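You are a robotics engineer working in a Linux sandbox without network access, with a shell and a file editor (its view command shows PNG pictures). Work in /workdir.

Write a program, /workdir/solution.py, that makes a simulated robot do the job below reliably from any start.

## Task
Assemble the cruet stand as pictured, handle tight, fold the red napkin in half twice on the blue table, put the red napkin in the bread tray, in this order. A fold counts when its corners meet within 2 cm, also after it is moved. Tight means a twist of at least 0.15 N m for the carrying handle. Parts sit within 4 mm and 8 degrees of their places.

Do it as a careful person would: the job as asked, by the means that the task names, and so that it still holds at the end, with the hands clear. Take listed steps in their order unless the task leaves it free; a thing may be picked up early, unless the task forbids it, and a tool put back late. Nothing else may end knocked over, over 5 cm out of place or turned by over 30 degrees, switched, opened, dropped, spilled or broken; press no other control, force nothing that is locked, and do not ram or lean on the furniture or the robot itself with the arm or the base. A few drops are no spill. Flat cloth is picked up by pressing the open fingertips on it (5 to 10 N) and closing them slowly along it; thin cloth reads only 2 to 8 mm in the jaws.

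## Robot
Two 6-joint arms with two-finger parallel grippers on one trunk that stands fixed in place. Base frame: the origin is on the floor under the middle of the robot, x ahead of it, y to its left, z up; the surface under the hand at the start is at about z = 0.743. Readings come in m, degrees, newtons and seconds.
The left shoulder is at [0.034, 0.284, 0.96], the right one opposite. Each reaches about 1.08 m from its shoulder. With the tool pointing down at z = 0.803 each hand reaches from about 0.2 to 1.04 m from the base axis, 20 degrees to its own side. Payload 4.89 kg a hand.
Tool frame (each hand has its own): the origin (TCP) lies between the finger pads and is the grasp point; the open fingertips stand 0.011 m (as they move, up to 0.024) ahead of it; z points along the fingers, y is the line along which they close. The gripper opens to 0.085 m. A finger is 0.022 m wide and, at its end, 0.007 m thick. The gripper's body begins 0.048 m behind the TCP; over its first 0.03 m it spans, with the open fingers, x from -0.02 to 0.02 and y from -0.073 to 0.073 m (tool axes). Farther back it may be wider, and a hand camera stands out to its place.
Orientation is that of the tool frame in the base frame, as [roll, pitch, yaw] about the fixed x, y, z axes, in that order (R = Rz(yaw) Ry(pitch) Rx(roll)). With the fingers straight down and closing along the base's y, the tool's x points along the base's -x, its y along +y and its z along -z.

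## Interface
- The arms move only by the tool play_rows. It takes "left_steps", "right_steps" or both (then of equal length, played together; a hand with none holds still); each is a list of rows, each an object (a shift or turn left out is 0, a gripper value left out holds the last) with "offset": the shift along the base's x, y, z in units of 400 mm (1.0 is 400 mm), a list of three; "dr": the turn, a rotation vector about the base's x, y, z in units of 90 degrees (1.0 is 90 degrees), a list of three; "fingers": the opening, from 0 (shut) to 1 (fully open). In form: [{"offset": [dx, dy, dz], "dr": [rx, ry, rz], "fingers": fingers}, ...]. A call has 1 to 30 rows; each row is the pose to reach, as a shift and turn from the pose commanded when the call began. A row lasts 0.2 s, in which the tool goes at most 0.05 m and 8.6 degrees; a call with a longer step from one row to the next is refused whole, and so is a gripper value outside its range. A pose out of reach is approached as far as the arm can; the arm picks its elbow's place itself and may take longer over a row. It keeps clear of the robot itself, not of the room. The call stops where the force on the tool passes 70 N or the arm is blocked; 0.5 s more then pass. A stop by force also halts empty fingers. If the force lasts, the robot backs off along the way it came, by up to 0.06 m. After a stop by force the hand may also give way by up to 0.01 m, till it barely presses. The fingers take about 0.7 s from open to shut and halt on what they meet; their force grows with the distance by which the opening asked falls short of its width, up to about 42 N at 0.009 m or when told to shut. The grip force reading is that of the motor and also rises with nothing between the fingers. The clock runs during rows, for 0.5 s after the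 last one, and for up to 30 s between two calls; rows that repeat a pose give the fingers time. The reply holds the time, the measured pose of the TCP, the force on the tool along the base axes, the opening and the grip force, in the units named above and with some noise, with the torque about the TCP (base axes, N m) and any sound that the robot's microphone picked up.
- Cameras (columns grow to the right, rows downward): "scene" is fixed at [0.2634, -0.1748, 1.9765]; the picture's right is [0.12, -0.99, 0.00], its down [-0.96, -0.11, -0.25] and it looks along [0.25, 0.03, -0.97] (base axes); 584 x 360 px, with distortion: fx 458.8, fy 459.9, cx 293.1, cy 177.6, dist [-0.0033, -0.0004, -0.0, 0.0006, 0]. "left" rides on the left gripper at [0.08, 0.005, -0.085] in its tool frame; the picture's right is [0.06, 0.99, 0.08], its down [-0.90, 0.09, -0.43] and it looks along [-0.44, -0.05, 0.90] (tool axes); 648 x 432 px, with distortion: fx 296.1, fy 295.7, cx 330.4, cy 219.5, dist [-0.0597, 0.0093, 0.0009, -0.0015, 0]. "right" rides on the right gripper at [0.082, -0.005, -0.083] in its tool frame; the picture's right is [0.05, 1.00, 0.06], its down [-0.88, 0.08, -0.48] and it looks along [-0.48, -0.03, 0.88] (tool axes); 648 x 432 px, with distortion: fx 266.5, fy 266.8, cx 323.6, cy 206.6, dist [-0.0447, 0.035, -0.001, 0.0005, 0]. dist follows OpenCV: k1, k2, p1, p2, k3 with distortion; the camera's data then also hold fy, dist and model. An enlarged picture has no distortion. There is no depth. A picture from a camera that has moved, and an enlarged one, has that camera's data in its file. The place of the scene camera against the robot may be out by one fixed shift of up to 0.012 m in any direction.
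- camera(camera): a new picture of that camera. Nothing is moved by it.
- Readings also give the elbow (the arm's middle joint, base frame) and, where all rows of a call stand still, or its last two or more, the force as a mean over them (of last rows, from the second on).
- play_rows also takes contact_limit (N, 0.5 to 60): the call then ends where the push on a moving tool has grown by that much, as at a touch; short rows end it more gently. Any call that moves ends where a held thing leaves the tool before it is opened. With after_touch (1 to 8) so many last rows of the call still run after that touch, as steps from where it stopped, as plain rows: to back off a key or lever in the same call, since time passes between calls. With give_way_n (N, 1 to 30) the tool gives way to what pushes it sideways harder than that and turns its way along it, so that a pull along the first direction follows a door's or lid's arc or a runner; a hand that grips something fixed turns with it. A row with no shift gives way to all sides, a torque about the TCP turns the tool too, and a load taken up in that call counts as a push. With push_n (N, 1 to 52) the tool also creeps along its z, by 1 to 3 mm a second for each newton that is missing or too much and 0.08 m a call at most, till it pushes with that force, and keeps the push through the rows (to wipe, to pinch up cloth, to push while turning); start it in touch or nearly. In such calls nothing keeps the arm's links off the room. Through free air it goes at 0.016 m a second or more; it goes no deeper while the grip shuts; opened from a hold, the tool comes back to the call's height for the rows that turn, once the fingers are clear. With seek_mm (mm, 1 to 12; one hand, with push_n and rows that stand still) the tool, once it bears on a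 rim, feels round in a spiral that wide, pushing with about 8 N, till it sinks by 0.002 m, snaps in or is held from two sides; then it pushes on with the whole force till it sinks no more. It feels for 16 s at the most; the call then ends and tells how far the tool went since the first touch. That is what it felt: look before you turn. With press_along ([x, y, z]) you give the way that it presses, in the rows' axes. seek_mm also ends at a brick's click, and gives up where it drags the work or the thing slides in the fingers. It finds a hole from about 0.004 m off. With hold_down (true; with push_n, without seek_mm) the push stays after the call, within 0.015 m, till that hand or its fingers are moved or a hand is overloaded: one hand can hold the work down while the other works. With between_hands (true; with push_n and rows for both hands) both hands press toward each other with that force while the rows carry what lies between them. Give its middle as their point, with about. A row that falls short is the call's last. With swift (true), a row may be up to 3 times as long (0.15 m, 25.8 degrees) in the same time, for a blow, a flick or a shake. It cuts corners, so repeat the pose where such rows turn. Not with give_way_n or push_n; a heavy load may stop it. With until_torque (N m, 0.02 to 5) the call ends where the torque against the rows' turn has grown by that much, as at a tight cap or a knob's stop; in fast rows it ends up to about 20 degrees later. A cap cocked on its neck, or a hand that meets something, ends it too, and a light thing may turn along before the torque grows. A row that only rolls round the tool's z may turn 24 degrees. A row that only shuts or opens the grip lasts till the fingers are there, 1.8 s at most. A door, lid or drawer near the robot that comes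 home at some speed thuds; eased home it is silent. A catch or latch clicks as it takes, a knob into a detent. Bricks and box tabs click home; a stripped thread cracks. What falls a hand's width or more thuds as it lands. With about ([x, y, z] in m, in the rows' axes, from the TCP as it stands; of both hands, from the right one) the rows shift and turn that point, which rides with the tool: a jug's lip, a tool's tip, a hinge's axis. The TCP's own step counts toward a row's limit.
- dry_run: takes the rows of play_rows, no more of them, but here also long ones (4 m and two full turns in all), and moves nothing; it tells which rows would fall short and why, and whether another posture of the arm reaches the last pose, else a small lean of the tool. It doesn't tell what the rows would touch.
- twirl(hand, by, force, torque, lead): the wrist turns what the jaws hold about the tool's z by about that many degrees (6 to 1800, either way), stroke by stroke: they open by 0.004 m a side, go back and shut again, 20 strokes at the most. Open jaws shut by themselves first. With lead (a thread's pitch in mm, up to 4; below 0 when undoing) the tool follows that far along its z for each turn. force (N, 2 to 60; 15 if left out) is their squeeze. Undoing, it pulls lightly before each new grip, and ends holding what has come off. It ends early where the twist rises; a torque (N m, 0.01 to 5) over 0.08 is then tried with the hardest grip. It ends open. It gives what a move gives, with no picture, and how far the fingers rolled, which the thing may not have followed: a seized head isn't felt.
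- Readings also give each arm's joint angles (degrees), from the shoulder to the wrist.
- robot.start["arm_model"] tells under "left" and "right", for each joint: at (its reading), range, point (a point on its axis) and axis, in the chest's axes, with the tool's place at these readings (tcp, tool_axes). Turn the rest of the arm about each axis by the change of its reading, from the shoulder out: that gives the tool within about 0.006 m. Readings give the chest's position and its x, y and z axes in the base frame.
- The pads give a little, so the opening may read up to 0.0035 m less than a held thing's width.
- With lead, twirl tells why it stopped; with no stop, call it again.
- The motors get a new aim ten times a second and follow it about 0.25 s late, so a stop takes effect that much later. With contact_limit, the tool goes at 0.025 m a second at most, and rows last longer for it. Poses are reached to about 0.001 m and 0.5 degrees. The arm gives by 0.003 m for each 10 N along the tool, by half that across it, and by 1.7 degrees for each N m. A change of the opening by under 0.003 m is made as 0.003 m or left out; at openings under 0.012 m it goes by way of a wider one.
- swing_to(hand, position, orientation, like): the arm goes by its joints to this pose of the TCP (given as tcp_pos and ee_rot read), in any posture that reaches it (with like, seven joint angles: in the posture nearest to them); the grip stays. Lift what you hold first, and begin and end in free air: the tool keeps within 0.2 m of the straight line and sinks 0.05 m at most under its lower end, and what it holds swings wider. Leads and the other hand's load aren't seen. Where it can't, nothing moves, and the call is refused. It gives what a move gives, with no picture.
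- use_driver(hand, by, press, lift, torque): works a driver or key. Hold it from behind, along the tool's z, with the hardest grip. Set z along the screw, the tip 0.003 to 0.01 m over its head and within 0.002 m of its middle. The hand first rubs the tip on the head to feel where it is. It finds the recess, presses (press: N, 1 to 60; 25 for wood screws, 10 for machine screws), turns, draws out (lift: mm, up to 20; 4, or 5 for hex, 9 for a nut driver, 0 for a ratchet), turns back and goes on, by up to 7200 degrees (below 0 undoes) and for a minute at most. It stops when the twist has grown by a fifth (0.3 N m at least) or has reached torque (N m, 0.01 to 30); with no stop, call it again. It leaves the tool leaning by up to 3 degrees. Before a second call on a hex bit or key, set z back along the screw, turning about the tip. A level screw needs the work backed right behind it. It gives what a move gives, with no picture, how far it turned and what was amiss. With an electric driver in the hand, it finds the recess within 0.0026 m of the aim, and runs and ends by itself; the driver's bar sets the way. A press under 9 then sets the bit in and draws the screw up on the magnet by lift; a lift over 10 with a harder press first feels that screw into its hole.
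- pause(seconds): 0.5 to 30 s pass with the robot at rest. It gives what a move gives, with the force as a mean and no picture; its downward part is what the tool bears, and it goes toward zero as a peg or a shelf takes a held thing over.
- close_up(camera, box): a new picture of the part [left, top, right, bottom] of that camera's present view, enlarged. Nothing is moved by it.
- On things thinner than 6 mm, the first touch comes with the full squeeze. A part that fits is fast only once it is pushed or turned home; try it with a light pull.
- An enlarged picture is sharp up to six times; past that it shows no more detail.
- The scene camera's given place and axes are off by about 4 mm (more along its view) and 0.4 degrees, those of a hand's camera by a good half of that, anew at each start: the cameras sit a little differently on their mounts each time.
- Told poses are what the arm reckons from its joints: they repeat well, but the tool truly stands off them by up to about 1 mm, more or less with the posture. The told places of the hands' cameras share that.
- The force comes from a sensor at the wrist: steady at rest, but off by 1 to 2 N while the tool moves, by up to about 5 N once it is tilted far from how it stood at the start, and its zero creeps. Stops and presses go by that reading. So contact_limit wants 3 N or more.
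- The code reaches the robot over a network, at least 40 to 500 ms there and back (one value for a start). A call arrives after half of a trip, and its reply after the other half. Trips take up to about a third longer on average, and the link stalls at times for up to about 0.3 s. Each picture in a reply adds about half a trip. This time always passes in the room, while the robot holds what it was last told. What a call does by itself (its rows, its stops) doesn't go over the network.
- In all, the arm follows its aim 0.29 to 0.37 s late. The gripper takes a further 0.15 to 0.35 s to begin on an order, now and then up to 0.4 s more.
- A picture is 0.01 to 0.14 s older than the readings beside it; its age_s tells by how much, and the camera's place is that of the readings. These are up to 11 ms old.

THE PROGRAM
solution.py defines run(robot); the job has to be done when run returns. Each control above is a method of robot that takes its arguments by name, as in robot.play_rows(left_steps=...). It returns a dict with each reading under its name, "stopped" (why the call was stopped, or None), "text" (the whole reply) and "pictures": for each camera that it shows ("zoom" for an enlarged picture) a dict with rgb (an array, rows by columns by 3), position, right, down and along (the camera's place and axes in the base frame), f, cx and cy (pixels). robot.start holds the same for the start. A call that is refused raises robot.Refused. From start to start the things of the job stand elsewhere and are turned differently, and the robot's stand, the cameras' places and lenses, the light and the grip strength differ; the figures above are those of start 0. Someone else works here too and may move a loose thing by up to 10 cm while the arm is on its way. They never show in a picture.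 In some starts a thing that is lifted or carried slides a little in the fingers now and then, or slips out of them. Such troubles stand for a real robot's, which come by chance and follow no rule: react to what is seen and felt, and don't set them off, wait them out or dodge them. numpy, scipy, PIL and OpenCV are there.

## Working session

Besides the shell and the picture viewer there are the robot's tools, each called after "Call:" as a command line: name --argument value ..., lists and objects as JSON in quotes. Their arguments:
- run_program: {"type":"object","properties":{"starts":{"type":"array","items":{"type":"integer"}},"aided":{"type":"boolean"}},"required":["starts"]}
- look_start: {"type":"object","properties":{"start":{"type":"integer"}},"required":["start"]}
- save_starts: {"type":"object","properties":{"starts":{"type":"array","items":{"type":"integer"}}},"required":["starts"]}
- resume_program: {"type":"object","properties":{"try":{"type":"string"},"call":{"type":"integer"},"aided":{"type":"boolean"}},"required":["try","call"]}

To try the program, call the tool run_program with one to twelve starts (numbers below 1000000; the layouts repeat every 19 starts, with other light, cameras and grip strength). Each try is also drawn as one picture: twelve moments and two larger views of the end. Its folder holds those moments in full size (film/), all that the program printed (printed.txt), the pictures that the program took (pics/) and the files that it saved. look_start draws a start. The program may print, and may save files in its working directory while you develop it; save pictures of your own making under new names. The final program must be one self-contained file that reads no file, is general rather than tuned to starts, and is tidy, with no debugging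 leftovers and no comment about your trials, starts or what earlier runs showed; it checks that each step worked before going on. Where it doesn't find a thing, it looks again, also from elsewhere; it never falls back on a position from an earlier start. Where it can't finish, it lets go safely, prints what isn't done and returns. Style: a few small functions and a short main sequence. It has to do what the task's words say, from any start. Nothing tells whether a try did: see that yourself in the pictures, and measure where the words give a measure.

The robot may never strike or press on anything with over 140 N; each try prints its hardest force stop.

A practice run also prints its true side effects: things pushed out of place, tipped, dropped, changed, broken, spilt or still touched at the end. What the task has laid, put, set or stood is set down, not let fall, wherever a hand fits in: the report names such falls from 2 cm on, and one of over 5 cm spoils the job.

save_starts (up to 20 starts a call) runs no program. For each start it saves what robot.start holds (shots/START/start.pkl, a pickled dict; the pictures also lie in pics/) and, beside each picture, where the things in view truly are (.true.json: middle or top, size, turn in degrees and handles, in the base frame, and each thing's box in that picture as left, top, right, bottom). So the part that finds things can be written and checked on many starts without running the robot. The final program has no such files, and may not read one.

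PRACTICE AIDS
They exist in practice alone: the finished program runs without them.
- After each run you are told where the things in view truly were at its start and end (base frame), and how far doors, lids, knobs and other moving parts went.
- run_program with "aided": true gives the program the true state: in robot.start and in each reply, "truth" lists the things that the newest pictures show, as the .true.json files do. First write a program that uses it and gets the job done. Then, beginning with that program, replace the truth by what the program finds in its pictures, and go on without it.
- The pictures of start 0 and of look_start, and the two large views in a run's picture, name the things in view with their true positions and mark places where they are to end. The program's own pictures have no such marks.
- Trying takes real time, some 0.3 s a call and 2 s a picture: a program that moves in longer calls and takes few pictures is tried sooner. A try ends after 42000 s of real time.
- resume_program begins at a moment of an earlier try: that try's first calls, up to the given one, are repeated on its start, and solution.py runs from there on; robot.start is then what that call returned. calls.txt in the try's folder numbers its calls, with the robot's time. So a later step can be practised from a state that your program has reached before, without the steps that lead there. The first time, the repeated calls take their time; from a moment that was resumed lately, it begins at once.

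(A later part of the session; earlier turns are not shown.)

```bash
cd /workdir; ls dev dev/s; wc -l dev/s/*; cat dev/mk.sh; cat dev/s/a_core.py
```

```text
dev:
base.py
c2.py
c3.py
c4.py
cloth.py
d_kit_old.py
e1.py
e10.py
e11.py
e12.py
e2.py
e3.py
e4.py
e5.py
e6.py
e7.py
e8.py
e9.py
ed.py
ids.py
lg.py
lint.py
mk.sh
mkid.py
mont.py
mounts.pkl
s
show.py
shown.py
t1.py
t10.py
t11.py
t12.py
t2.py
t3.py
t4.py
t5.py
t6.py
t7.py
t8.py
t9.py
tr.py

dev/s:
a_core.py
b_see.py
c_table.py
d_kit.py
e_fit.py
x_collect.py
x_drop.py
x_main.py
z_spy.py
  230 dev/s/a_core.py
  154 dev/s/b_see.py
   92 dev/s/c_table.py
  201 dev/s/d_kit.py
  257 dev/s/e_fit.py
   27 dev/s/x_collect.py
   22 dev/s/x_drop.py
   10 dev/s/x_main.py
   36 dev/s/z_spy.py
 1029 total
cd /workdir; cat dev/s/[a-w]_*.py dev/s/${1:-x_main}.py dev/s/z_spy.py > solution.py; python dev/lint.py solution.py
"""Assemble the cruet stand, fold the napkin twice and lay it in the bread tray."""
from collections import namedtuple
from contextlib import suppress
from functools import partial
from itertools import product

import cv2
import numpy as np
from scipy import ndimage
from scipy.optimize import least_squares
from scipy.spatial.transform import Rotation

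UP = np.array([0.0, 0.0, 1.0])
SIDE = {"left": 1, "right": -1}
SHOULDER = {hand: np.array([0.06, 0.42 * side, 0.96]) for hand, side in SIDE.items()}
OPEN = 0.085
Pose = namedtuple("Pose", "pos rot width", defaults=[None])


class Failed(Exception):
    """A step did not work."""


# ---------------------------------------------------------------- geometry

def turn(axis, degrees):
    return Rotation.from_euler(axis, degrees, degrees=True).as_matrix()


def heading(vector):
    return np.degrees(np.arctan2(vector[1], vector[0]))


def towards(degrees):
    """Level unit vectors of these headings."""
    angle = np.radians(degrees)
    return np.stack([np.cos(angle), np.sin(angle), 0 * angle], -1)


def level(vector):
    return towards(heading(vector))


def span(vector):
    """Level length."""
    return np.linalg.norm(np.asarray(vector)[..., :2], axis=-1)


def wrap(degrees, period=360):
    return (degrees + period / 2) % period - period / 2


def at_height(point, z):
    return np.array([point[0], point[1], z])


def tool(yaw, lean=0.0):
    """Fingers down, the camera opposite to yaw, the wrist leaning to the camera's side."""
    return turn("z", yaw) @ turn("y", 180 - lean)


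def tip_lead(width):
    """How far the fingertips stand ahead of the TCP."""
    return np.interp(width, [0, 0.02, 0.04, 0.06, 0.075, OPEN],
                     [0.024, 0.0238, 0.0222, 0.0187, 0.0148, 0.011])


def tips_at(point, rot, width=None):
    return Pose(point - tip_lead(width or 0) * rot[:, 2], rot, width)


def posture(hand, pose):
    """The last joint's angle at a pose, and how much more the arm could stretch."""
    wrist = pose.pos - 0.243 * pose.rot[:, 2] - SHOULDER[hand]
    swing = np.degrees(np.arcsin(min(1, 0.133 / span(wrist))))
    across = towards(heading(wrist) + SIDE[hand] * swing + 90)
    link = np.cross(pose.rot[:, 2], across)
    arm = wrist - (wrist @ across) * across - 0.1 * link / np.linalg.norm(link)
    return wrap(90 - heading(across @ pose.rot)), 0.815 - np.linalg.norm(arm)


def within_reach(hand, pose, margin=0.004):
    angle, slack = posture(hand, pose)
    return abs(angle) < 168 and slack > margin


def drawn_in(hand, pose):
    """A pose on the way, drawn toward the shoulder if it lies beyond the arm's reach."""
    lack = max(0.002 - posture(hand, pose)[1], 0)
    return pose._replace(pos=pose.pos + 1.1 * lack * level(SHOULDER[hand] - pose.pos))


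def blend(hand, start, end):
    """Poses between two, rolling the way that the wrist allows, and the angle turned."""
    axis = np.cross(start.rot[:, 2], end.rot[:, 2])
    tilt = np.arctan2(np.linalg.norm(axis), start.rot[:, 2] @ end.rot[:, 2])
    axis *= tilt / max(np.linalg.norm(axis), 1e-9)

    def tilted(share):
        return Rotation.from_rotvec(share * axis).as_matrix() @ start.rot

    joint = posture(hand, end)[0] - posture(hand, start)[0]
    roll = joint + wrap(heading(end.rot[:, 0] @ tilted(1)) - joint)

    def between(share):
        return drawn_in(hand, Pose(start.pos + share * (end.pos - start.pos),
                                   tilted(share) @ turn("z", share * roll), end.width))

    return between, np.hypot(np.degrees(tilt), roll)


# ---------------------------------------------------------------- robot

class View:
    """A hand camera's picture, with a correction for how the camera sits on the hand."""

    def __init__(self, picture, rot, mount):
        self.picture, self.rot = picture, rot
        self.eye = picture["position"] + rot @ mount[:3]
        axes = np.array([picture[name] for name in ("right", "down", "along")])
        self.axes = Rotation.from_rotvec(rot @ mount[3:]).apply(axes)

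    def pixels(self, points):
        lens = self.picture
        x, y, depth = np.moveaxis((points - self.eye) @ self.axes.T, -1, 0)
        x, y = np.clip([x, y] / np.maximum(depth, 1e-3), -2, 2)
        k1, k2, p1, p2, k3 = lens.get("dist", np.zeros(5))
        r = x * x + y * y
        gain = 1 + r * (k1 + r * (k2 + r * k3)) + 2 * p1 * y + 2 * p2 * x
        return (lens["cx"] + lens["f"] * (x * gain + p2 * r),
                lens["cy"] + lens.get("fy", lens["f"]) * (y * gain + p1 * r))

    def colours(self, points):
        """Colours seen at a 2-D array of points; NaN outside the picture."""
        columns, rows = np.float32(self.pixels(points))
        return cv2.remap(np.float32(self.picture["rgb"]), columns, rows, cv2.INTER_LINEAR,
                         borderValue=(np.nan,) * 3)


class Rig:
    """The robot with its latest readings."""

    def __init__(self, robot):
        self.robot = robot
        self.state, self.heard = dict(robot.start), ""
        self.mount = {hand: np.zeros(6) for hand in SIDE}
        self.first = {hand: (self.look(hand), self.pose(hand)) for hand in SIDE}

    def call(self, name, **arguments):
        reply = getattr(self.robot, name)(**arguments)
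        self.state.update(reply)
        self.heard += str(reply.get("heard", ""))
        return reply

    def pose(self, hand):
        return Pose(np.array(self.state[hand + "_tcp_pos"]),
                    turn("xyz", self.state[hand + "_ee_rot"]))

    def width(self, hand):
        return self.state[hand + "_gripper_width"]

    def eye(self, hand):
        """The camera's place in the tool frame."""
        view, pose = self.first[hand]
        return (view.eye - pose.pos) @ pose.rot

    def look(self, hand, point=None, radius=None):
        """A picture from a hand, enlarged round a point if one is given."""
        if point is None:
            picture = self.call("camera", camera=hand)["pictures"][hand]
        else:
            (view, then), now = self.first[hand], self.pose(hand)
            point = then.pos + then.rot @ now.rot.T @ (point - now.pos)
            columns, rows = view.pixels(point + radius * np.r_[view.axes, -view.axes])
            height, width = view.picture["rgb"].shape[:2]
            box = np.clip([columns.min(), rows.min(), columns.max(), rows.max()],
                          0, [width, height] * 2).astype(int)
            picture = self.call("close_up", camera=hand, box=box.tolist())["pictures"]["zoom"]
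        return View(picture, self.pose(hand).rot, self.mount[hand])

    def row(self, hand, pose):
        now = self.pose(hand)
        row = {"offset": ((pose.pos - now.pos) / 0.4).tolist(),
               "dr": (Rotation.from_matrix(pose.rot @ now.rot.T).as_rotvec() * 2 / np.pi).tolist()}
        if pose.width is not None:
            row["fingers"] = float(np.clip(pose.width / OPEN, 0, 1))
        return row

    def move(self, paths, step=0.04, **options):
        """Lead the hands together through their lists of poses; tells whether they arrived."""
        rows = [{hand: self.pose(hand) for hand in paths}]
        for goals in zip(*paths.values()):
            legs, count = {}, 1
            for hand, goal in zip(paths, goals):
                legs[hand], angle = blend(hand, rows[-1][hand], goal)
                length = np.linalg.norm(goal.pos - rows[-1][hand].pos)
                count = max(count, int(np.ceil(max(length / step, angle / 7.2))))
            rows += [{hand: legs[hand]((i + 1) / count) for hand in paths} for i in range(count)]
        return all(self.play(rows[i:i + 30], options) for i in range(1, len(rows), 30))

    def play(self, rows, options, tolerance=0.004):
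        """Play rows of poses, and the last one once more if the hands end beside it."""
        steps = {hand + "_steps": [self.row(hand, row[hand]) for row in rows] for hand in rows[0]}
        if self.call("play_rows", **steps, **options)["stopped"]:
            return False
        misses = [self.row(hand, goal) for hand, goal in rows[-1].items()]
        miss = max(np.linalg.norm([m["offset"], m["dr"]], axis=1) @ [0.4, 0.2] for m in misses)
        if tolerance < 0.008 and tolerance < miss < 0.018:
            return self.play(rows[-1:], options, 0.008)
        return miss < tolerance

    def go(self, hand, *poses, **options):
        return self.move({hand: poses}, **options)

    def shift(self, hand, offset, **options):
        now = self.pose(hand)
        return self.go(hand, Pose(now.pos + offset, now.rot), **options)

    def grip(self, hands, *widths, **options):
        rows = [{"fingers": float(np.clip(width / OPEN, 0, 1))} for width in widths]
        return self.call("play_rows", **{hand + "_steps": rows for hand in hands}, **options)


def camera_over(rig, hand, eye, yaw, lean):
    """The pose that puts a hand's camera at a place, turned round if the reach asks for it."""
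    rots = [tool(yaw + more, lean) for more in sorted(range(-180, 180, 20), key=abs)]
    for pose in (Pose(eye - rot @ rig.eye(hand), rot) for rot in rots):
        if within_reach(hand, pose, 0.015):
            return pose
    raise Failed("a view is out of reach")
```

```bash
cd /workdir; cat dev/s/b_see.py dev/s/c_table.py
```

```text
# ---------------------------------------------------------------- seeing

CELL = 0.002


class Box(namedtuple("Box", "centre yaw size")):
    """A level rectangle; its size is given along its yaw and across it."""

    def point(self, ahead, left, up=0.0):
        local = np.stack(np.broadcast_arrays(ahead, left, up), -1)
        return self.centre + local @ turn("z", self.yaw).T

    def local(self, points):
        return (points - self.centre) @ turn("z", self.yaw)

    def outside(self, points):
        """How far points lie outside; below zero within."""
        return np.max(abs(self.local(points)[..., :2]) - np.array(self.size) / 2, -1)

    def grid(self, cell=CELL):
        ahead, left = (np.arange(-side / 2, side / 2 + cell / 2, cell) for side in self.size)
        return self.point(ahead[:, None], left)


def log_colour(view, points):
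    return np.log(view.colours(points) + 10)


def cover(view, points):
    """From 0 where a view shows the blue table to 1 where it shows anything else."""
    small = cv2.resize(view.picture["rgb"], (108, 72), interpolation=cv2.INTER_AREA)
    lit = np.log(small[small[..., 2] > 45] + 10.0)
    blueness = 2 * lit[:, 2] - lit[:, 0] - lit[:, 1]
    change = log_colour(view, points) - np.median(lit[blueness >= np.quantile(blueness, 0.9)], 0)
    unlike = np.maximum(change[..., :2].max(-1) - change[..., 2], -0.5 - change[..., 2])
    return np.clip(np.nan_to_num(unlike, nan=1) / 0.3 - 0.5, 0, 1)


def looks(view, points):
    """Colours, with the most weight on whether they are the table's."""
    return np.dstack([cover(view, points), 0.12 * np.sqrt(view.colours(points))])


def cover_all(views, points):
    """Where none of the views shows the table."""
    return np.min([ndimage.uniform_filter(cover(view, points), 2) for view in views], 0) > 0.2


def scan(signal, view, points, normals, reach):
    """Offsets along the normals to a colour's sharpest change or a value's steepest fall."""
    steps = np.linspace(-reach, reach, 61)
    values = signal(view, points[:, None] + steps[:, None] * normals[:, None])
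    slope = 5 * np.nan_to_num(ndimage.gaussian_filter1d(values, 2, axis=1, order=1))
    strength = np.linalg.norm(slope, axis=-1) if slope.ndim == 3 else -slope
    return steps[strength.argmax(1)], strength.max(1)


def robust_solve(matrix, values, noise):
    """A linear fit that ignores outliers, and the share of values that agree with it."""
    fit = least_squares(lambda x: matrix @ x - values, np.zeros(matrix.shape[1]),
                        loss="soft_l1", f_scale=noise)
    fit = least_squares(lambda x: matrix @ x - values, fit.x, loss="arctan", f_scale=noise)
    return fit.x, abs(fit.fun) < 2 * noise


def fit_box(view, box, reach, noise):
    """Fit a box to an outline on the blue table; gives the share of the outline found too."""
    for _ in range(2):
        normal = towards(np.repeat([0, 90, 180, 270], 30))
        along = np.tile(np.linspace(-0.42, 0.42, 30), 4) * (abs(normal[:, 1::-1]) @ box.size)
        local = normal * [*box.size, 0] / 2 + along[:, None] * np.cross(UP, normal)
        offset, strength = scan(cover, view, box.point(*local.T),
                                normal @ turn("z", box.yaw).T, reach)
        matrix = np.c_[normal[:, :2], -along, abs(normal[:, :2]) @ box.size / 2]
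        seen = strength > 0.3
        x, agrees = robust_solve(matrix * seen[:, None], offset * seen, noise)
        box = Box(box.point(*x[:2]), box.yaw + np.degrees(x[2]), (1 + x[3]) * np.array(box.size))
        reach = max(reach / 2, 6 * noise)
    return box, np.mean(agrees & seen)


def find_box(covered, allowed, grid, sizes, yaws):
    """The box of one of these sizes that is best filled and has the table all round it."""
    best = -np.inf, None
    offsets = Box(np.zeros(3), 0, [2 * CELL * (0.85 * np.max(sizes) // CELL)] * 2).grid()
    for size, yaw in product(sizes, yaws):
        outside = Box(np.zeros(3), yaw, size).outside(offsets)
        within, border = outside < -0.003, abs(outside - 0.011) < 0.008
        weights = 2 * within / within.sum() - border / border.sum()
        score = cv2.filter2D(np.float32(covered), -1, weights) - 9 * ~allowed
        if score.max() > best[0]:
            best = score.max(), Box(grid.reshape(-1, 3)[score.argmax()], yaw, np.array(size))
    return best[1]


def ring(centre, radius, count=24):
    return centre + radius * towards(np.arange(count) * 360 / count)


def fit_outline(view, centre, outline, reach, gap, yaws=(0,)):
    """Find a level outline near a point; gives its place, its yaw and the share of it that shows."""
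    normals = np.cross(np.roll(outline, -1, 0) - np.roll(outline, 1, 0), UP)
    normals /= span(normals)[:, None]
    places = Box(centre, 0, [2 * reach] * 2).grid(0.8 * gap).reshape(-1, 1, 3)

    def contrast(yaw):
        inner, outer = (looks(view, places + (outline + side * normals) @ turn("z", yaw).T)
                        for side in (-gap, gap))
        return np.minimum(np.nan_to_num(np.linalg.norm(inner - outer, axis=-1)), 280 * gap).mean(1)

    scores = np.array([contrast(yaw) for yaw in yaws])
    centre, yaw = places[scores.max(0).argmax(), 0], yaws[scores.max(1).argmax()]
    matrix = np.c_[normals + UP, np.cross(outline, normals)[:, 2].round(6)]
    for _ in range(2):
        rot = turn("z", yaw)
        offset, strength = scan(looks, view, centre + outline @ rot.T, normals @ rot.T, 2.2 * gap)
        x, agrees = robust_solve(matrix, offset, gap / 3)
        centre, yaw = centre + rot @ at_height(x, 0), yaw + np.degrees(x[3])
    return centre, yaw, np.mean(agrees & (strength > 0.04)) * (abs(x[2]) < 1.2 * gap)


def fit_circle(view, centre, radius, reach):
    return fit_outline(view, centre, ring(0, radius, 48), reach, 0.0009)[::2]


def on_plane(view, pixels, z):
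    """Where the rays of these pixels meet a height."""
    lens = view.picture
    matrix = [[lens["f"], 0, lens["cx"]], [0, lens.get("fy", lens["f"]), lens["cy"]], [0, 0, 1]]
    flat = cv2.undistortPoints(pixels[:, None], np.array(matrix), np.array(lens["dist"]))[:, 0]
    rays = np.c_[flat, np.ones(len(flat))] @ view.axes
    return view.eye + rays * (z - view.eye[2]) / rays[:, 2:]


def fit_mount(views, napkin):
    """The camera correction with which all views put the napkin's checks at the same places."""
    cell, patch = 0.001, napkin._replace(size=(0.28, 0.28))
    maps = [np.nan_to_num(log_colour(view, patch.grid(cell))[..., 1], nan=3) for view in views]
    maps = [np.uint8(128 + 120 * np.tanh(3 * (m - ndimage.gaussian_filter(m, 14)))) for m in maps]
    marks = cv2.goodFeaturesToTrack(maps[0], 120, 0.2, 15, blockSize=9)
    pixels = []
    for view, image in zip(views, maps):
        moved = cv2.calcOpticalFlowPyrLK(maps[0], image, marks, None, maxLevel=1)[0][:, 0]
        pixels.append(np.stack(view.pixels(patch.point(*(moved.T[::-1] * cell - 0.14))), -1))

    def scatter(mount):
        points = np.array([on_plane(View(view.picture, view.rot, mount), seen, patch.centre[2])
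                           for view, seen in zip(views, pixels)])
        return np.r_[(points[1:] - points[0])[..., :2].ravel(), 0.03 * mount]

    mount = least_squares(scatter, np.zeros(6), loss="soft_l1", f_scale=0.0005).x
    return least_squares(scatter, mount, loss="cauchy", f_scale=0.0003).x


# ---------------------------------------------------------------- the table

NAPKIN = 0.323
ROUGH_HEIGHT = 0.743


def require(done, complaint):
    if not done:
        raise Failed(complaint)


def persist(rig, step, attempts):
    """Try a step till it works; it is told how many attempts went before."""
    for attempt in range(attempts):
        try:
            return step(attempt)
        except (Failed, rig.robot.Refused) as trouble:
            require(attempt < attempts - 1, str(trouble))
            print("Trying again:", trouble)


def rise(rig, hand, z):
    climb = z - rig.pose(hand).pos[2]
    if climb > 0.005:
        rig.shift(hand, climb * UP)


def park(rig, hand):
    rise(rig, hand, ROUGH_HEIGHT + 0.22)
    rig.go(hand, Pose(np.array([0.48, 0.45 * SIDE[hand], ROUGH_HEIGHT + 0.33]), tool(0)))


def look_down(rig, hand, point, height, radius=None, yaw=0.0, lean=-15.0):
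    """A picture with the hand's camera right over a point."""
    pose = camera_over(rig, hand, point + height * UP, yaw, lean)
    rise(rig, hand, min(pose.pos[2], ROUGH_HEIGHT + 0.21))
    rig.go(hand, pose)
    require(np.linalg.norm(rig.pose(hand).pos - pose.pos) < 0.03, "a view cannot be reached")
    return rig.look(hand, point, radius) if radius else rig.look(hand)


def table_outline(covered, grid):
    """The rectangle round the largest blue area, its yaw pointing away from the robot."""
    blue = ndimage.binary_opening(~covered, iterations=2)
    labels, _ = ndimage.label(ndimage.binary_dilation(blue, iterations=8))
    points = grid[blue & (labels == np.bincount(labels[blue], minlength=1).argmax())]
    require(len(points) * CELL ** 2 > 0.1, "the blue table is not in view")
    centre, size, angle = cv2.minAreaRect(np.float32(points[:, :2]))
    return Box(at_height(centre, grid[0, 0, 2]), wrap(angle, 90), np.sort(size))


def feel_height(rig, hand, point):
    """The height of the surface at a point, by a light touch."""
    rot = tool(0)
    require(rig.go(hand, tips_at(point + 0.22 * UP, rot, 0), tips_at(point + 0.03 * UP, rot, 0)),
            "the way down to the table is blocked")
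    rig.call("play_rows", **{hand + "_steps": [{}] * 20}, push_n=5)
    z = rig.pose(hand).pos[2] - tip_lead(0)
    rig.go(hand, tips_at(point + 0.03 * UP, rot), tips_at(point + 0.2 * UP, rot, OPEN))
    return z


def calibrate(rig, hand, napkin):
    """Learn how a hand's camera sits from four views of the napkin."""
    views = [look_down(rig, hand, napkin.centre - 0.05 * towards(yaw), height, None, yaw, lean)
             for yaw, height, lean in ((0, 0.36, -20), (-120, 0.28, 0), (0, 0.28, 0), (120, 0.28, 0))]
    mount = fit_mount(views, napkin)
    if np.linalg.norm(mount[:3]) < 0.015 and np.linalg.norm(mount[3:]) < 0.03:
        rig.mount[hand] = mount


def find_table(rig):
    """The table's top and the napkin on it; calibrates both hand cameras."""
    views = [view for view, _ in rig.first.values()]
    for x, y in ((0.6, 0.24), (0.68, 0.3)):
        rig.move({hand: [camera_over(rig, hand, np.array([x, y * side, ROUGH_HEIGHT + 0.45]), 0, -18)
                         ._replace(width=OPEN)] for hand, side in SIDE.items()})
        views += [rig.look(hand) for hand in SIDE]
    grid = Box(np.array([0.72, 0, ROUGH_HEIGHT]), 0, (1.0, 1.7)).grid()
    covered = cover_all(views, grid)
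    table = table_outline(covered, grid)
    napkin = find_box(covered, table.outside(grid) < -0.1, grid, [[NAPKIN] * 2], range(-44, 45, 4))
    park(rig, "left")
    z = feel_height(rig, "right", napkin.centre)
    napkin = napkin._replace(centre=at_height(napkin.centre, z + 0.001))
    calibrate(rig, "right", napkin)
    park(rig, "right")
    calibrate(rig, "left", napkin)
    table = table._replace(centre=at_height(table.centre, z - 0.001), size=table.size + 0.1)
    return table_outline(cover_all(views, table.grid()), table.grid()), napkin
```

```bash
cd /workdir; cat dev/s/d_kit.py
```

```text
# ---------------------------------------------------------------- finding the kit

# In mm at the kit's nominal size: a part's radius by height, the rim that shows from above and
# its height, where the fingertips end on it and its width there, where it is held when it lies,
# and the heights of its foot over the table where it enters its place and where it is home.
Shape = namedtuple("Shape", "levels radii radius rim tips width waist entry home")
SHAPES = {
    "cruet": Shape((0, 54, 66.5, 78, 92, 96), (22.2, 23.5, 20, 10, 10, 11.9),
                   6.85, 96, 77, 23.8, 42, 26, 12),
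    "handle": Shape((0, 4, 20, 98, 104, 122, 128), (12.2, 12.2, 4.7, 4.7, 13.2, 13.2, 6.5),
                    13.3, 118, 96, 26.2, 112, 38, 29),
    "pot": Shape((0, 42, 49, 53), (16, 16.5, 13.5, 7), 16.5, 40, 26, 33, 30, 26, 12),
    "cork": Shape((0, 10, 11, 23), (6, 6.6, 10.3, 10.3), 10.3, 22, 14, 20.6, 17, 108, 96),
}
SLANTED_CORK = (0.5, 3, 11, 13, 23.5, 26, 27.5), (2.5, 6, 6.6, 10.3, 10.3, 7.5, 3)
STAND_SIZE, STAND_TOP = np.array([0.132, 0.160]), 0.026
SOCKETS = {"cruet": (0.0317, 0.0437, 0.0242), "pot": (-0.0369, 0.0437, 0.0172)}
NAMES = {"cruet": ("oil cruet", "vinegar cruet"), "pot": ("salt pot", "paprika pot")}
ORDER = ("handle", *NAMES["cruet"], *NAMES["pot"], "cork", "cork")
RED_LIMIT = {"cruet": 0.05, "pot": 0.4}
HAND = "left"
Part = namedtuple("Part", "name shape foot axis", defaults=[UP])


def redness(view, points):
    colours = log_colour(view, points[None])[0]
    return np.mean(np.nan_to_num(colours[:, 0] - colours[:, 1]))


def name_of(kind, view, points):
    return NAMES[kind][int(redness(view, points) > RED_LIMIT[kind])] if kind in NAMES else kind


def waist_of(part):
    return part.foot + part.shape.waist * part.axis


def gap_to(part, points):
    """How far points lie outside a part."""
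    levels, radii = part.shape.levels, np.maximum.accumulate(part.shape.radii[::-1])[::-1]
    along = (points - part.foot) @ part.axis
    aside = np.linalg.norm(np.cross(points - part.foot, part.axis), axis=-1)
    return np.max([aside - np.interp(along, levels, radii), along - levels[-1], -along], 0)


def silhouette(levels, radii):
    """Evenly spaced points round a lying part."""
    corners = np.c_[np.r_[levels, levels[::-1], levels[0]], np.r_[-radii, radii[::-1], -radii[0]]]
    run = np.r_[0, np.cumsum(span(np.diff(corners, axis=0)))]
    marks = np.linspace(0, run[-1], 64, endpoint=False)
    return np.stack([np.interp(marks, run, values) for values in (*corners.T, 0 * run)], -1)


class Kit:
    """What is known of the stand and its parts."""

    def __init__(self, rig, table, napkin):
        self.rig, self.table, self.napkin = rig, table, napkin
        self.z = table.centre[2]
        self.corner = Box(table.point(*table.size * [-0.5, 0.5]), table.yaw, None)
        self.grid = Box(self.corner.point(0.25, -0.28, 0.012), table.yaw, (0.7, 0.8)).grid()
        self.stand = self.scale = self.leaflet = self.before = None
        self.sockets, self.loose, self.fitted, self.blocked = {"handle": (0, 0)}, [], [], []

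    def shape(self, kind):
        return Shape(*(self.scale / 1000 * np.array(sizes) for sizes in SHAPES[kind]))

    def place(self, socket, height):
        """The point of a part's place at a height over the table."""
        return at_height(self.stand.point(*self.sockets[socket][:2]), self.z + height)

    def parts(self):
        return self.loose + [Part(socket, shape, self.place(socket, shape.home))
                             for socket, shape in self.fitted]

    def changed(self, views):
        """Where all views show other colours than in the first survey."""
        maps = np.array([log_colour(view, self.grid) for view in views])
        self.before = maps if self.before is None else self.before
        change = maps - self.before
        change = abs(change - np.nanmedian(change, (1, 2), keepdims=True)).max(-1)
        return ndimage.uniform_filter(np.nan_to_num(np.fmin.reduce(change)), 3) > 0.17

    def survey(self, shift):
        """Look over the table's left half and find the leaflet, the stand and the loose parts."""
        spots = ((0.08, 0.36), (0.08, 0.17), (0.08, 0), (0.3, 0), (0.3, 0.15), (0.28, 0.33))
        views = [look_down(self.rig, HAND, self.corner.point(ahead + shift, -right - shift), 0.35)
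                 for ahead, right in spots]
        grid, covered = self.grid, cover_all(views, self.grid)
        ahead, left, _ = np.moveaxis(self.corner.local(grid), -1, 0)
        open_rows = covered[:, abs(left[0] + 0.26) < 0.16].mean(1) < 0.85
        self.leaflet = ahead[open_rows & (ahead[:, 0] < 0.52), 0].max()
        self.napkin = find_box(covered, span(grid - self.napkin.centre) < 0.12, grid,
                               [self.napkin.size], self.napkin.yaw + np.arange(-12, 13, 3))
        bare = (self.napkin.outside(grid) > 0.008) & (self.table.outside(grid) < 0)
        sizes = np.outer([self.scale] if self.scale else [0.95, 1.02, 1.09], STAND_SIZE)
        self.measure_stand(find_box(covered, bare & (ahead < self.leaflet) & (left > -0.5), grid,
                                    sizes, range(-90, 90, 6)))
        bare &= (self.stand.outside(grid) > 0.004) & (left > self.corner.local(self.napkin.centre)[1])
        things = np.where(bare, covered & ~ndimage.grey_opening(covered, 33), self.changed(views))
        self.list_parts(things & (ahead > 0) & (ahead < self.leaflet + 0.03))

    def list_parts(self, things):
        """Take a close look at the marked spots, the largest first, till all parts are found."""
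        depth, fits = CELL * ndimage.distance_transform_edt(things), []
        self.loose, sure = [], []
        while len(sure) + len(self.fitted) < len(ORDER) and len(fits) < 14:
            for part in sure + self.parts()[len(self.loose):]:
                for height in np.linspace(0, part.shape.levels[-1], 12):
                    near = span(self.grid - part.foot - height * part.axis)
                    depth[near < part.shape.radii.max() + 0.006] = 0
            if depth.max() < 0.005:
                break
            spot = self.grid.reshape(-1, 3)[depth.argmax()]
            depth[span(self.grid - spot) < 0.02] = 0
            with suppress(Failed):
                fits.append(self.examine(spot, SHAPES))
            self.loose, sure, wanted = [], [], list(ORDER[len(self.fitted):])
            for share, part in sorted(fits, key=lambda fit: -fit[0]):
                apart = all(gap_to(other, waist_of(part)) > 0.004 for other in self.parts())
                if share > 0.58 and part.name in wanted and apart:
                    wanted.remove(part.name)
                    self.loose.append(part)
                    sure += [part] * int(share > 0.74)
        print([(p.name, p.foot, p.axis.round(2)) for p in self.loose], self.stand)  # DEV

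    def measure_stand(self, rough):
        """Fit the stand's outline from above; reads its sockets' colours the first time."""
        top = at_height(rough.centre, self.z + STAND_TOP * (self.scale or 1))
        view = look_down(self.rig, HAND, top, 0.3, 0.13)
        stand, share = fit_box(view, rough._replace(centre=top), 0.018, 0.0004)
        scale = stand.size[0] / STAND_SIZE[0]
        if self.stand is None and share > 0.6 and abs(scale - 1) < 0.13:
            self.scale, self.stand = scale, self.read_sockets(view, stand, scale)
        require(self.stand and share > 0.4 and abs(scale - self.scale) < 0.02,
                "the cruet stand is not found")
        self.stand = stand._replace(yaw=self.stand.yaw + wrap(stand.yaw - self.stand.yaw, 180))

    def read_sockets(self, view, stand, scale):
        """Turn the stand's frame to its large sockets, and note which colour is where."""
        def rims(kind):
            ahead, left, radius = scale * np.array(SOCKETS[kind])
            return [(ahead, side * left, radius) for side in (1, -1)]

        stand = max(stand, stand._replace(yaw=stand.yaw + 180), key=lambda box: sum(
            fit_circle(view, box.point(*rim[:2]), rim[2], 0.002)[1]
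            for kind in SOCKETS for rim in rims(kind)))
        for kind, names in NAMES.items():
            self.sockets.update(zip(names, sorted(rims(kind), key=lambda rim: redness(
                view, ring(stand.point(*rim[:2], -0.015), 0.006)))))
        return stand

    def standing(self, view, kind, spot, reach):
        """How surely a view from above shows this kind of part on end near a spot, and the part."""
        shape = self.shape(kind)
        centre, share = fit_circle(view, spot + shape.rim * UP, shape.radius, reach)
        top = log_colour(view, ring(centre, np.linspace(0, 0.005, 9)[:, None, None])).max(-1)
        body = ring(centre, 0.67 * shape.radii.max())
        if kind == "cruet":
            lip = ring(centre, 1.35 * shape.radius)[None]
            share *= np.median(log_colour(view, lip).max(-1)) - np.median(top) > 0.2
        elif kind == "pot":
            share *= 1.1 * (np.median(top) - np.quantile(top, 0.03) > 0.3)
        share *= np.median(cover(view, body[None])) > 0.2
        if kind == "cork" and fit_circle(view, centre, shape.radii[0], 0.002)[1] > 0.65:
            return share - 0.1, Part(kind, shape, centre, -UP)
        return share - 0.1, Part(name_of(kind, view, body), shape, at_height(centre, spot[2]))

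    def lying(self, view, kind, spot):
        """How surely a view from above shows this kind of part on its side, and the part."""
        shape = self.shape(kind)
        levels, radii = np.array(SLANTED_CORK) * self.scale / 1000 if kind == "cork" else shape[:2]
        waist, yaw, share = fit_outline(view, spot + radii.max() * UP,
                                        silhouette(levels - shape.waist, radii),
                                        radii.max() + 0.008, 0.002, range(0, 360, 4))
        axis = turn("z", yaw) @ turn("y", 75 if kind == "cork" else 89.5) @ UP
        name = name_of(kind, view, ring(waist - 0.5 * shape.waist * axis, 0.6 * radii.max()))
        return share + 2 * levels[-1] - 0.13, Part(name, shape, waist - shape.waist * axis, axis)

    def examine(self, spot, kinds):
        """How surely a look from above shows one of these kinds of part at a spot, and the part."""
        spot = at_height(spot, self.stand.centre[2] if self.stand.outside(spot) < 0 else self.z)
        view = look_down(self.rig, HAND, spot + 0.05 * UP, 0.27, 0.05)
        fits = [self.standing(view, kind, spot, 0.018) for kind in kinds]
        if max(share for share, _ in fits) < 0.75:
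            view = self.rig.look(HAND, spot, 0.13)
            fits += [self.lying(view, kind, spot) for kind in kinds]
        print("examine", spot, max(fits, key=lambda fit: fit[0])[1].name, [int(100 * f[0]) for f in fits])  # DEV
        return max(fits, key=lambda fit: fit[0] + 5 * fit[1].shape.radii.max())

    def clearance(self, points, without=None):
        """How far these points stay from what stands on and beside the table."""
        height = points[..., 2] - self.z
        ahead, left, _ = np.moveaxis(self.corner.local(points), -1, 0)
        gaps = [np.maximum(self.stand.outside(points), height - STAND_TOP * self.scale),
                np.maximum(self.leaflet - ahead, 0.5 * height - 0.86 * (ahead - self.leaflet) - 0.01),
                np.maximum(0.04 - left, height - 0.06), np.maximum(0.08 - left, height - 0.14)]
        gaps += [gap_to(part, points) for part in self.parts() if part is not without]
        return np.min(gaps, 0).min(-1)
```

```bash
cd /workdir; cat dev/s/e_fit.py dev/s/x_main.py dev/s/z_spy.py
```

```text
# ---------------------------------------------------------------- assembling the kit

def hand_points(width):
    """Points on the outside of the hand, its camera and the wrist, in the tool frame."""
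    def plate(x, y, z):
        xs, ys = (np.linspace(*ends, int(np.ptp(ends) / 0.012) + 2) for ends in (x, y))
        return np.stack(np.meshgrid(xs, np.r_[ys, -ys], z), -1).reshape(-1, 3)

    half = width / 2
    return np.vstack([plate((-0.011, 0.011), (half, half + 0.008), [0.024, 0.005]),
                      plate((-0.014, 0.014), (half, half + 0.017), [-0.014]),
                      plate((-0.02, 0.02), (half, half + 0.03), [-0.03]),
                      plate((-0.02, 0.02), (0, 0.068), [-0.05]),
                      plate((0.04, 0.115), (0, 0.03), [-0.062]),
                      *(ring(-back * UP, 0.04 + 0.02 * (back > 0.2), 16)
                        for back in np.arange(0.078, 0.3, 0.02))])


def placed(pose, points):
    return pose.pos + points @ pose.rot.T


def raised(pose, by, width=None):
    return Pose(pose.pos + by * UP, pose.rot, width)


def room(kit, pose, points, part):
    """The room round the hand at a pose, counted up to 15 mm; less where it was blocked before."""
    if not (within_reach(HAND, pose) and within_reach(HAND, raised(pose, 0.06))):
        return -1
    blocked = sum(span(pose.pos - other.pos) < 0.02 and np.sum(pose.rot * other.rot) > 2.8
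                  for other in kit.blocked)
    over_table = placed(pose, points[points[:, 2] < -0.04])[:, 2].min() - kit.z - 0.005
    return min(kit.clearance(placed(pose, points), part), over_table, 0.015) - 0.03 * blocked


def holds(rig, width):
    return abs(rig.width(HAND) + 0.001 - width) < 0.005


def take(kit, part, pose, width):
    """Come down on a part and grip it; gives the part as it lies in the tool frame."""
    rig = kit.rig
    rise(rig, HAND, kit.z + 0.2)
    rig.go(HAND, Pose(at_height(pose.pos, kit.z + 0.2), pose.rot, width + 0.014))
    if not (rig.go(HAND, raised(pose, 0.05)) and rig.go(HAND, pose, contact_limit=5)):
        kit.blocked.append(pose)
        raise Failed(f"the way to the {part.name} is blocked")
    now = rig.pose(HAND)
    rig.grip([HAND], width + 0.006, width + 0.001, width - 0.004, 0)
    if not holds(rig, width):
        release(rig, max(width, rig.width(HAND)), 0.05)
        raise Failed(f"the {part.name} is not in the fingers")
    return part._replace(foot=(part.foot - now.pos) @ now.rot * [1, 0, 1], axis=part.axis @ now.rot)


def release(rig, width, lift):
    rig.grip([HAND], rig.width(HAND) + 0.003, width + 0.012)
    rig.shift(HAND, lift * UP, step=0.015)


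def free_pose(kit, part, held, lean):
    """The pose, at this lean, that puts the held part on the table with the most room round it."""
    points = hand_points(kit.rig.width(HAND) + 0.02)
    spine = held.foot + np.linspace(0, held.shape.levels[-1], 9)[:, None] * held.axis
    height = kit.z + span(tool(0, lean) @ held.axis) * held.shape.radii.max()
    spots, ways = kit.grid[::8, ::8].reshape(-1, 1, 3), []
    for yaw in range(-150, 151, 15):
        rot = tool(yaw, lean)
        ground = spots + (spine - held.foot) @ rot.T * [1, 1, 0]
        free = np.min([kit.napkin.outside(ground) + 0.01, -kit.table.outside(ground) - 0.05,
                       (ground - kit.napkin.centre)[..., 1]], (0, 2))
        free = np.minimum(free, kit.clearance(ground, part)) - 0.02 * (rot @ held.axis)[1]
        for i in np.argsort(-free)[:12]:
            pose = Pose(at_height(spots[i, 0], height) - rot @ held.foot, rot)
            ways.append((free[i] + 3 * room(kit, pose, points, part) - 1e-5 * abs(yaw), pose))
    return max(ways, key=lambda way: way[0])[1]


def set_aside(kit, part, held, lean):
    """Set the held part down on a free spot; gives where its waist then is."""
    rig, pose, high = kit.rig, free_pose(kit, part, held, lean), kit.z + 0.25
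    width = rig.width(HAND)
    rise(rig, HAND, high)
    rig.go(HAND, pose._replace(pos=at_height(pose.pos, high)), raised(pose, 0.025), step=0.025)
    require(holds(rig, width), f"the {part.name} slipped out of the fingers")
    rig.go(HAND, raised(pose, -0.008), contact_limit=4, step=0.003)
    release(rig, max(width, part.shape.width), 0.06)
    return placed(pose, waist_of(held))


def stand_up(kit, part):
    """Turn a fallen part a quarter toward upright, or if it is hemmed in, lay it in the open."""
    shape, ways = part.shape, []
    tilt = min(np.degrees(np.arccos(part.axis[2])), 90)
    yaws = [heading(part.axis)] if span(part.axis) else range(0, 180, 30)
    grips = [(shape.waist, lean) for lean in range(-75, 50, 10)]
    grips += [(max(shape.waist / 2, 0.016), lean) for lean in range(-35, 40, 10)]
    for (along, lean), yaw, side in product(grips, yaws, (1, -1)):
        rot, middle = tool(yaw + 90 + 90 * side, lean), part.foot + along * part.axis
        width = 2 * np.interp(along, shape.levels, shape.radii)
        depth = min((middle[2] - kit.z - 0.003 - 0.011 * span(rot[:, 2])) / -rot[2, 2], 0.01)
        pose, points = tips_at(middle + depth * rot[:, 2], rot), hand_points(width + 0.014)
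        score, turned = room(kit, pose, points, part) + 0.02 * along, lean - side * tilt
        ways.append((score - 1e-5 * abs(lean), pose, width, lean))
        heights = (points - (part.foot - pose.pos) @ rot) @ tool(0, turned)[2]
        if heights.min() + shape.radii.max() * (part.axis[2] < 0) > 0.002:
            ways.append((score + 0.012 - 1e-5 * abs(turned), pose, width, turned))
    _, pose, width, lean = max(ways, key=lambda way: way[0])
    print("stand_up", part.name, _, width, np.degrees(np.arcsin(-pose.rot[2, 0])), lean)  # DEV
    return set_aside(kit, part, take(kit, part, pose, width), lean)


def locate(kit, name):
    """A fresh look at a loose part, which is stood up if it has fallen."""
    known = [part for part in kit.loose if part.name == name]
    require(known, f"the {name} is not found")
    part = max(known, key=lambda part: part.axis[2])
    spot = waist_of(part)
    for _ in range(5):
        share, seen = kit.examine(spot, name.split()[-1:])
        require(share > 0.58 and seen.name == name, f"the {name} is no longer where it was")
        kit.loose, part = [seen if other is part else other for other in kit.loose], seen
        if part.axis[2] == 1:
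            return part
        spot = stand_up(kit, part)
    raise Failed(f"the {name} does not stay upright")


def plan_grasp(kit, part, home):
    """Poses to take a standing part and to leave it at its home, with the most room."""
    points = hand_points(part.shape.width + 0.014)
    behind = points[points[:, 2] < 0.02]
    best, yaws = (-np.inf,), np.arange(-170, 180, 10)
    for lean in (0, 12, 24, -12):
        takes, leaves = ([tips_at(foot + part.shape.tips * UP, tool(yaw, lean)) for yaw in yaws]
                         for foot in (part.foot, home))
        first = np.array([room(kit, pose, points, part) for pose in takes])[:, None]
        second = np.array([room(kit, pose, behind, part) for pose in leaves])
        score = (first + second + np.minimum(first, second) - 2e-4 * abs(lean)
                 - 1e-5 * (abs(yaws - yaws[:, None]) + 0.3 * abs(yaws)))
        i, j = np.unravel_index(score.argmax(), score.shape)
        if score[i, j] > best[0]:
            best = score[i, j], takes[i], leaves[j]
            note = (part.name, lean, yaws[i], yaws[j], first[i], second[j])  # DEV
    print(note)  # DEV
    return best[1:]


def carry(kit, part, start, end):
    """Bring a held part from one pose to another, clear of the things between them."""
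    between, _ = blend(HAND, start, end)
    load = (ring(part.foot, part.shape.radii.max()) - start.pos) @ start.rot
    points = np.r_[hand_points(part.shape.width), load]
    way = np.vstack([placed(pose._replace(pos=at_height(pose.pos, 0)), points)
                     for pose in map(between, np.linspace(0, 1, 25))])
    for z in max(start.pos[2] + 0.04, end.pos[2]) + np.arange(0, 0.2, 0.01):
        if kit.clearance(way + z * UP, part) > 0.01:
            break
    print("carry", z - start.pos[2])  # DEV
    kit.rig.go(HAND, *(Pose(at_height(p.pos, z), p.rot) for p in (start, end)), step=0.025)
    require(holds(kit.rig, part.shape.width), f"the {part.name} slipped out of the fingers")
    return kit.rig.go(HAND, end)


def push(rig, force, rows=8, **options):
    return rig.call("play_rows", **{HAND + "_steps": [{}] * rows}, push_n=force, **options)


def insert(rig, held, home):
    """Lower a held part into its place, feeling for it if it lands on the rim."""
    def short():
        return placed(rig.pose(HAND), held.foot) - home

    depth = held.shape.entry - held.shape.home
    for height in (depth + 0.004, -0.001):
        rig.shift(HAND, height * UP - short(), contact_limit=5, step=0.004)
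    print("short", short(), rig.state["left_contact_force"])  # DEV
    if short()[2] > depth / 2:
        push(rig, 10, 5, seek_mm=5)
        print("seek", short(), rig.state["left_contact_force"], rig.state["stopped"])  # DEV
    if short()[2] < depth - 0.003:
        push(rig, 30 if held.name == "cork" else 6)
    print("pushed", short(), rig.state["left_contact_force"], rig.heard)  # DEV
    return -0.0025 < short()[2] < depth - 0.003


def screw_tight(rig, width):
    """Turn the handle in long strokes, bearing down so that the stand stays put."""
    for _ in range(9):
        start = rig.pose(HAND)
        joint = posture(HAND, start)[0]
        rows = [{"dr": [0, 0, -angle / 90]} for angle in range(0, 300, 10) if joint + angle < 150]
        reply = rig.call("play_rows", **{HAND + "_steps": rows or [{}]}, push_n=18, until_torque=0.22)
        print("stroke", posture(HAND, rig.pose(HAND))[0] - joint, reply["left_moment"], reply["stopped"])  # DEV
        if "torque" in str(reply["stopped"]) and posture(HAND, rig.pose(HAND))[0] < joint + 35:
            return True
        rig.grip([HAND], width + 0.014)
        rig.go(HAND, Pose(start.pos, turn("z", joint + 150) @ start.rot))
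        rig.grip([HAND], width + 0.003, 0)
        require(holds(rig, width), "the handle is not in the fingers")
    return False


def press_cork(rig, top):
    """Press on a cork with the shut fingertips."""
    rot = rig.pose(HAND).rot
    rig.grip([HAND], 0)
    rig.go(HAND, tips_at(top + 0.008 * UP, rot))
    push(rig, 10, 5)
    push(rig, 52, 12)
    print("cork", rig.pose(HAND).pos[2] - 0.024 - top[2], rig.heard)  # DEV
    rig.shift(HAND, 0.04 * UP, step=0.01)


def seated(kit, name, home):
    """The part, if a look from above shows it in its place."""
    kind = name.split()[-1]
    view = look_down(kit.rig, HAND, at_height(home, kit.z + 0.09), 0.24, 0.04)
    share, part = kit.standing(view, kind, home, 0.006)
    print("seated", name, part.name, share, part.foot - home)  # DEV
    right = part.name == name and part.axis[2] == 1 and span(part.foot - home) < 0.004
    return part if share > 0.58 and right else None


def fit_part(kit, name, socket, attempt):
    """Take a part, put it home and see that it sits there."""
    if attempt or kit.stand is None:
        kit.survey(0.01 * (attempt // 2))
    rig, shape = kit.rig, kit.shape(name.split()[-1])
    home = kit.place(socket, shape.home)
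    part = attempt and seated(kit, name, home)
    if name == "cork" and not part:
        cruet = seated(kit, socket, kit.place(socket, kit.shape("cruet").home))
        require(cruet, f"the {socket} is not in its place")
        home = at_height(cruet.foot, home[2])
    part = part or locate(kit, name)
    start, end = plan_grasp(kit, part, home)
    held, rig.heard = take(kit, part, start, shape.width), ""
    if not (carry(kit, part, start, raised(end, shape.entry - shape.home + 0.02))
            and insert(rig, held, home) and (name != "handle" or screw_tight(rig, shape.width))):
        set_aside(kit, part, held, np.degrees(np.arcsin(-start.rot[2, 0])))
        raise Failed(f"the {name} does not go home")
    release(rig, shape.width, shape.levels[-1] - shape.tips + 0.025)
    if name == "cork" and "snap" not in rig.heard:
        press_cork(rig, home + shape.levels[-1] * UP)
    kit.measure_stand(kit.stand)
    require(seated(kit, name, kit.place(socket, shape.home)), f"the {name} is not in its place")
    kit.loose = [other for other in kit.loose if other is not part]
    kit.fitted.append((socket, shape))


def assemble(kit):
    for name, socket in zip(ORDER, ORDER[:-2] + NAMES["cruet"]):
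        persist(kit.rig, partial(fit_part, kit, name, socket), 6)


def run(robot):
    rig = Rig(robot)
    try:
        table, napkin = find_table(rig)
        kit = Kit(rig, table, napkin)
        assemble(kit)
    except Failed as trouble:
        print("Not done:", trouble)


# ---- development only
import pickle, sys, traceback
np.set_printoptions(precision=4, suppress=True, linewidth=200, legacy='1.25')
LOG = []; TR = {}; TRACE = []
_call = Rig.call; _look = Rig.look
def _who():
    f = sys._getframe(2); n = []
    while f and f.f_code.co_name not in ("run", "<module>"): n.append(f.f_code.co_name); f = f.f_back
    return "/".join(x for x in n[::-1] if not x.startswith(("<", "_")) and x not in ("go", "move", "look", "call", "shift"))
def _note(r):
    new = {}
    for t in r.get("truth") or []: new.setdefault(t["name"], []).append({k: v for k, v in t.items() if k != "box"})
    TR.update(new)
def _c(self, name, **k):
    r = _call(self, name, **k); _note(r)
    extra = [l[:300] for l in r["text"].split("\n") if l and not l.startswith(("left_", "right_", "chest", "t:", "left joints", "right joints", "picture"))]
    TRACE.append(dict(name=name, who=_who(), opts={a: b for a, b in k.items() if not a.endswith("_steps")}, hands=[a[:-6] for a in k if a.endswith("_steps")], extra=extra, truth=dict(TR), state={a: b for a, b in self.state.items() if a not in ("pictures", "truth", "text", "arm_model")}))
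    return r
def _l(self, hand, *a, **k):
    v = _look(self, hand, *a, **k); p = dict(v.picture); p["rgb"] = cv2.imencode(".png", p["rgb"])[1]
    LOG.append(dict(tag=getattr(self, "tag", "") or _who(), cam=hand, pic=p, rot=v.rot, pos=self.pose(hand).pos, mount=self.mount[hand].copy(), truth=dict(TR), call=len(TRACE), args=a))
    return v
Rig.call = _c; Rig.look = _l
_run = run
def run(robot):
    _note(robot.start)
    try: _run(robot)
    except Exception as e: print(traceback.format_exc()); _print("CRASH", repr(e)[:150])
    finally: pickle.dump(dict(log=LOG, trace=TRACE), open("log2.pkl", "wb"))

_OUT = open("out.txt", "w"); _print = print
def print(*a):
    _print("[%d]" % len(TRACE), *a, file=_OUT, flush=True)
    if str(a[0]).startswith(("trouble", "Not done", "RESULT", "Trying")): _print(*a)
```

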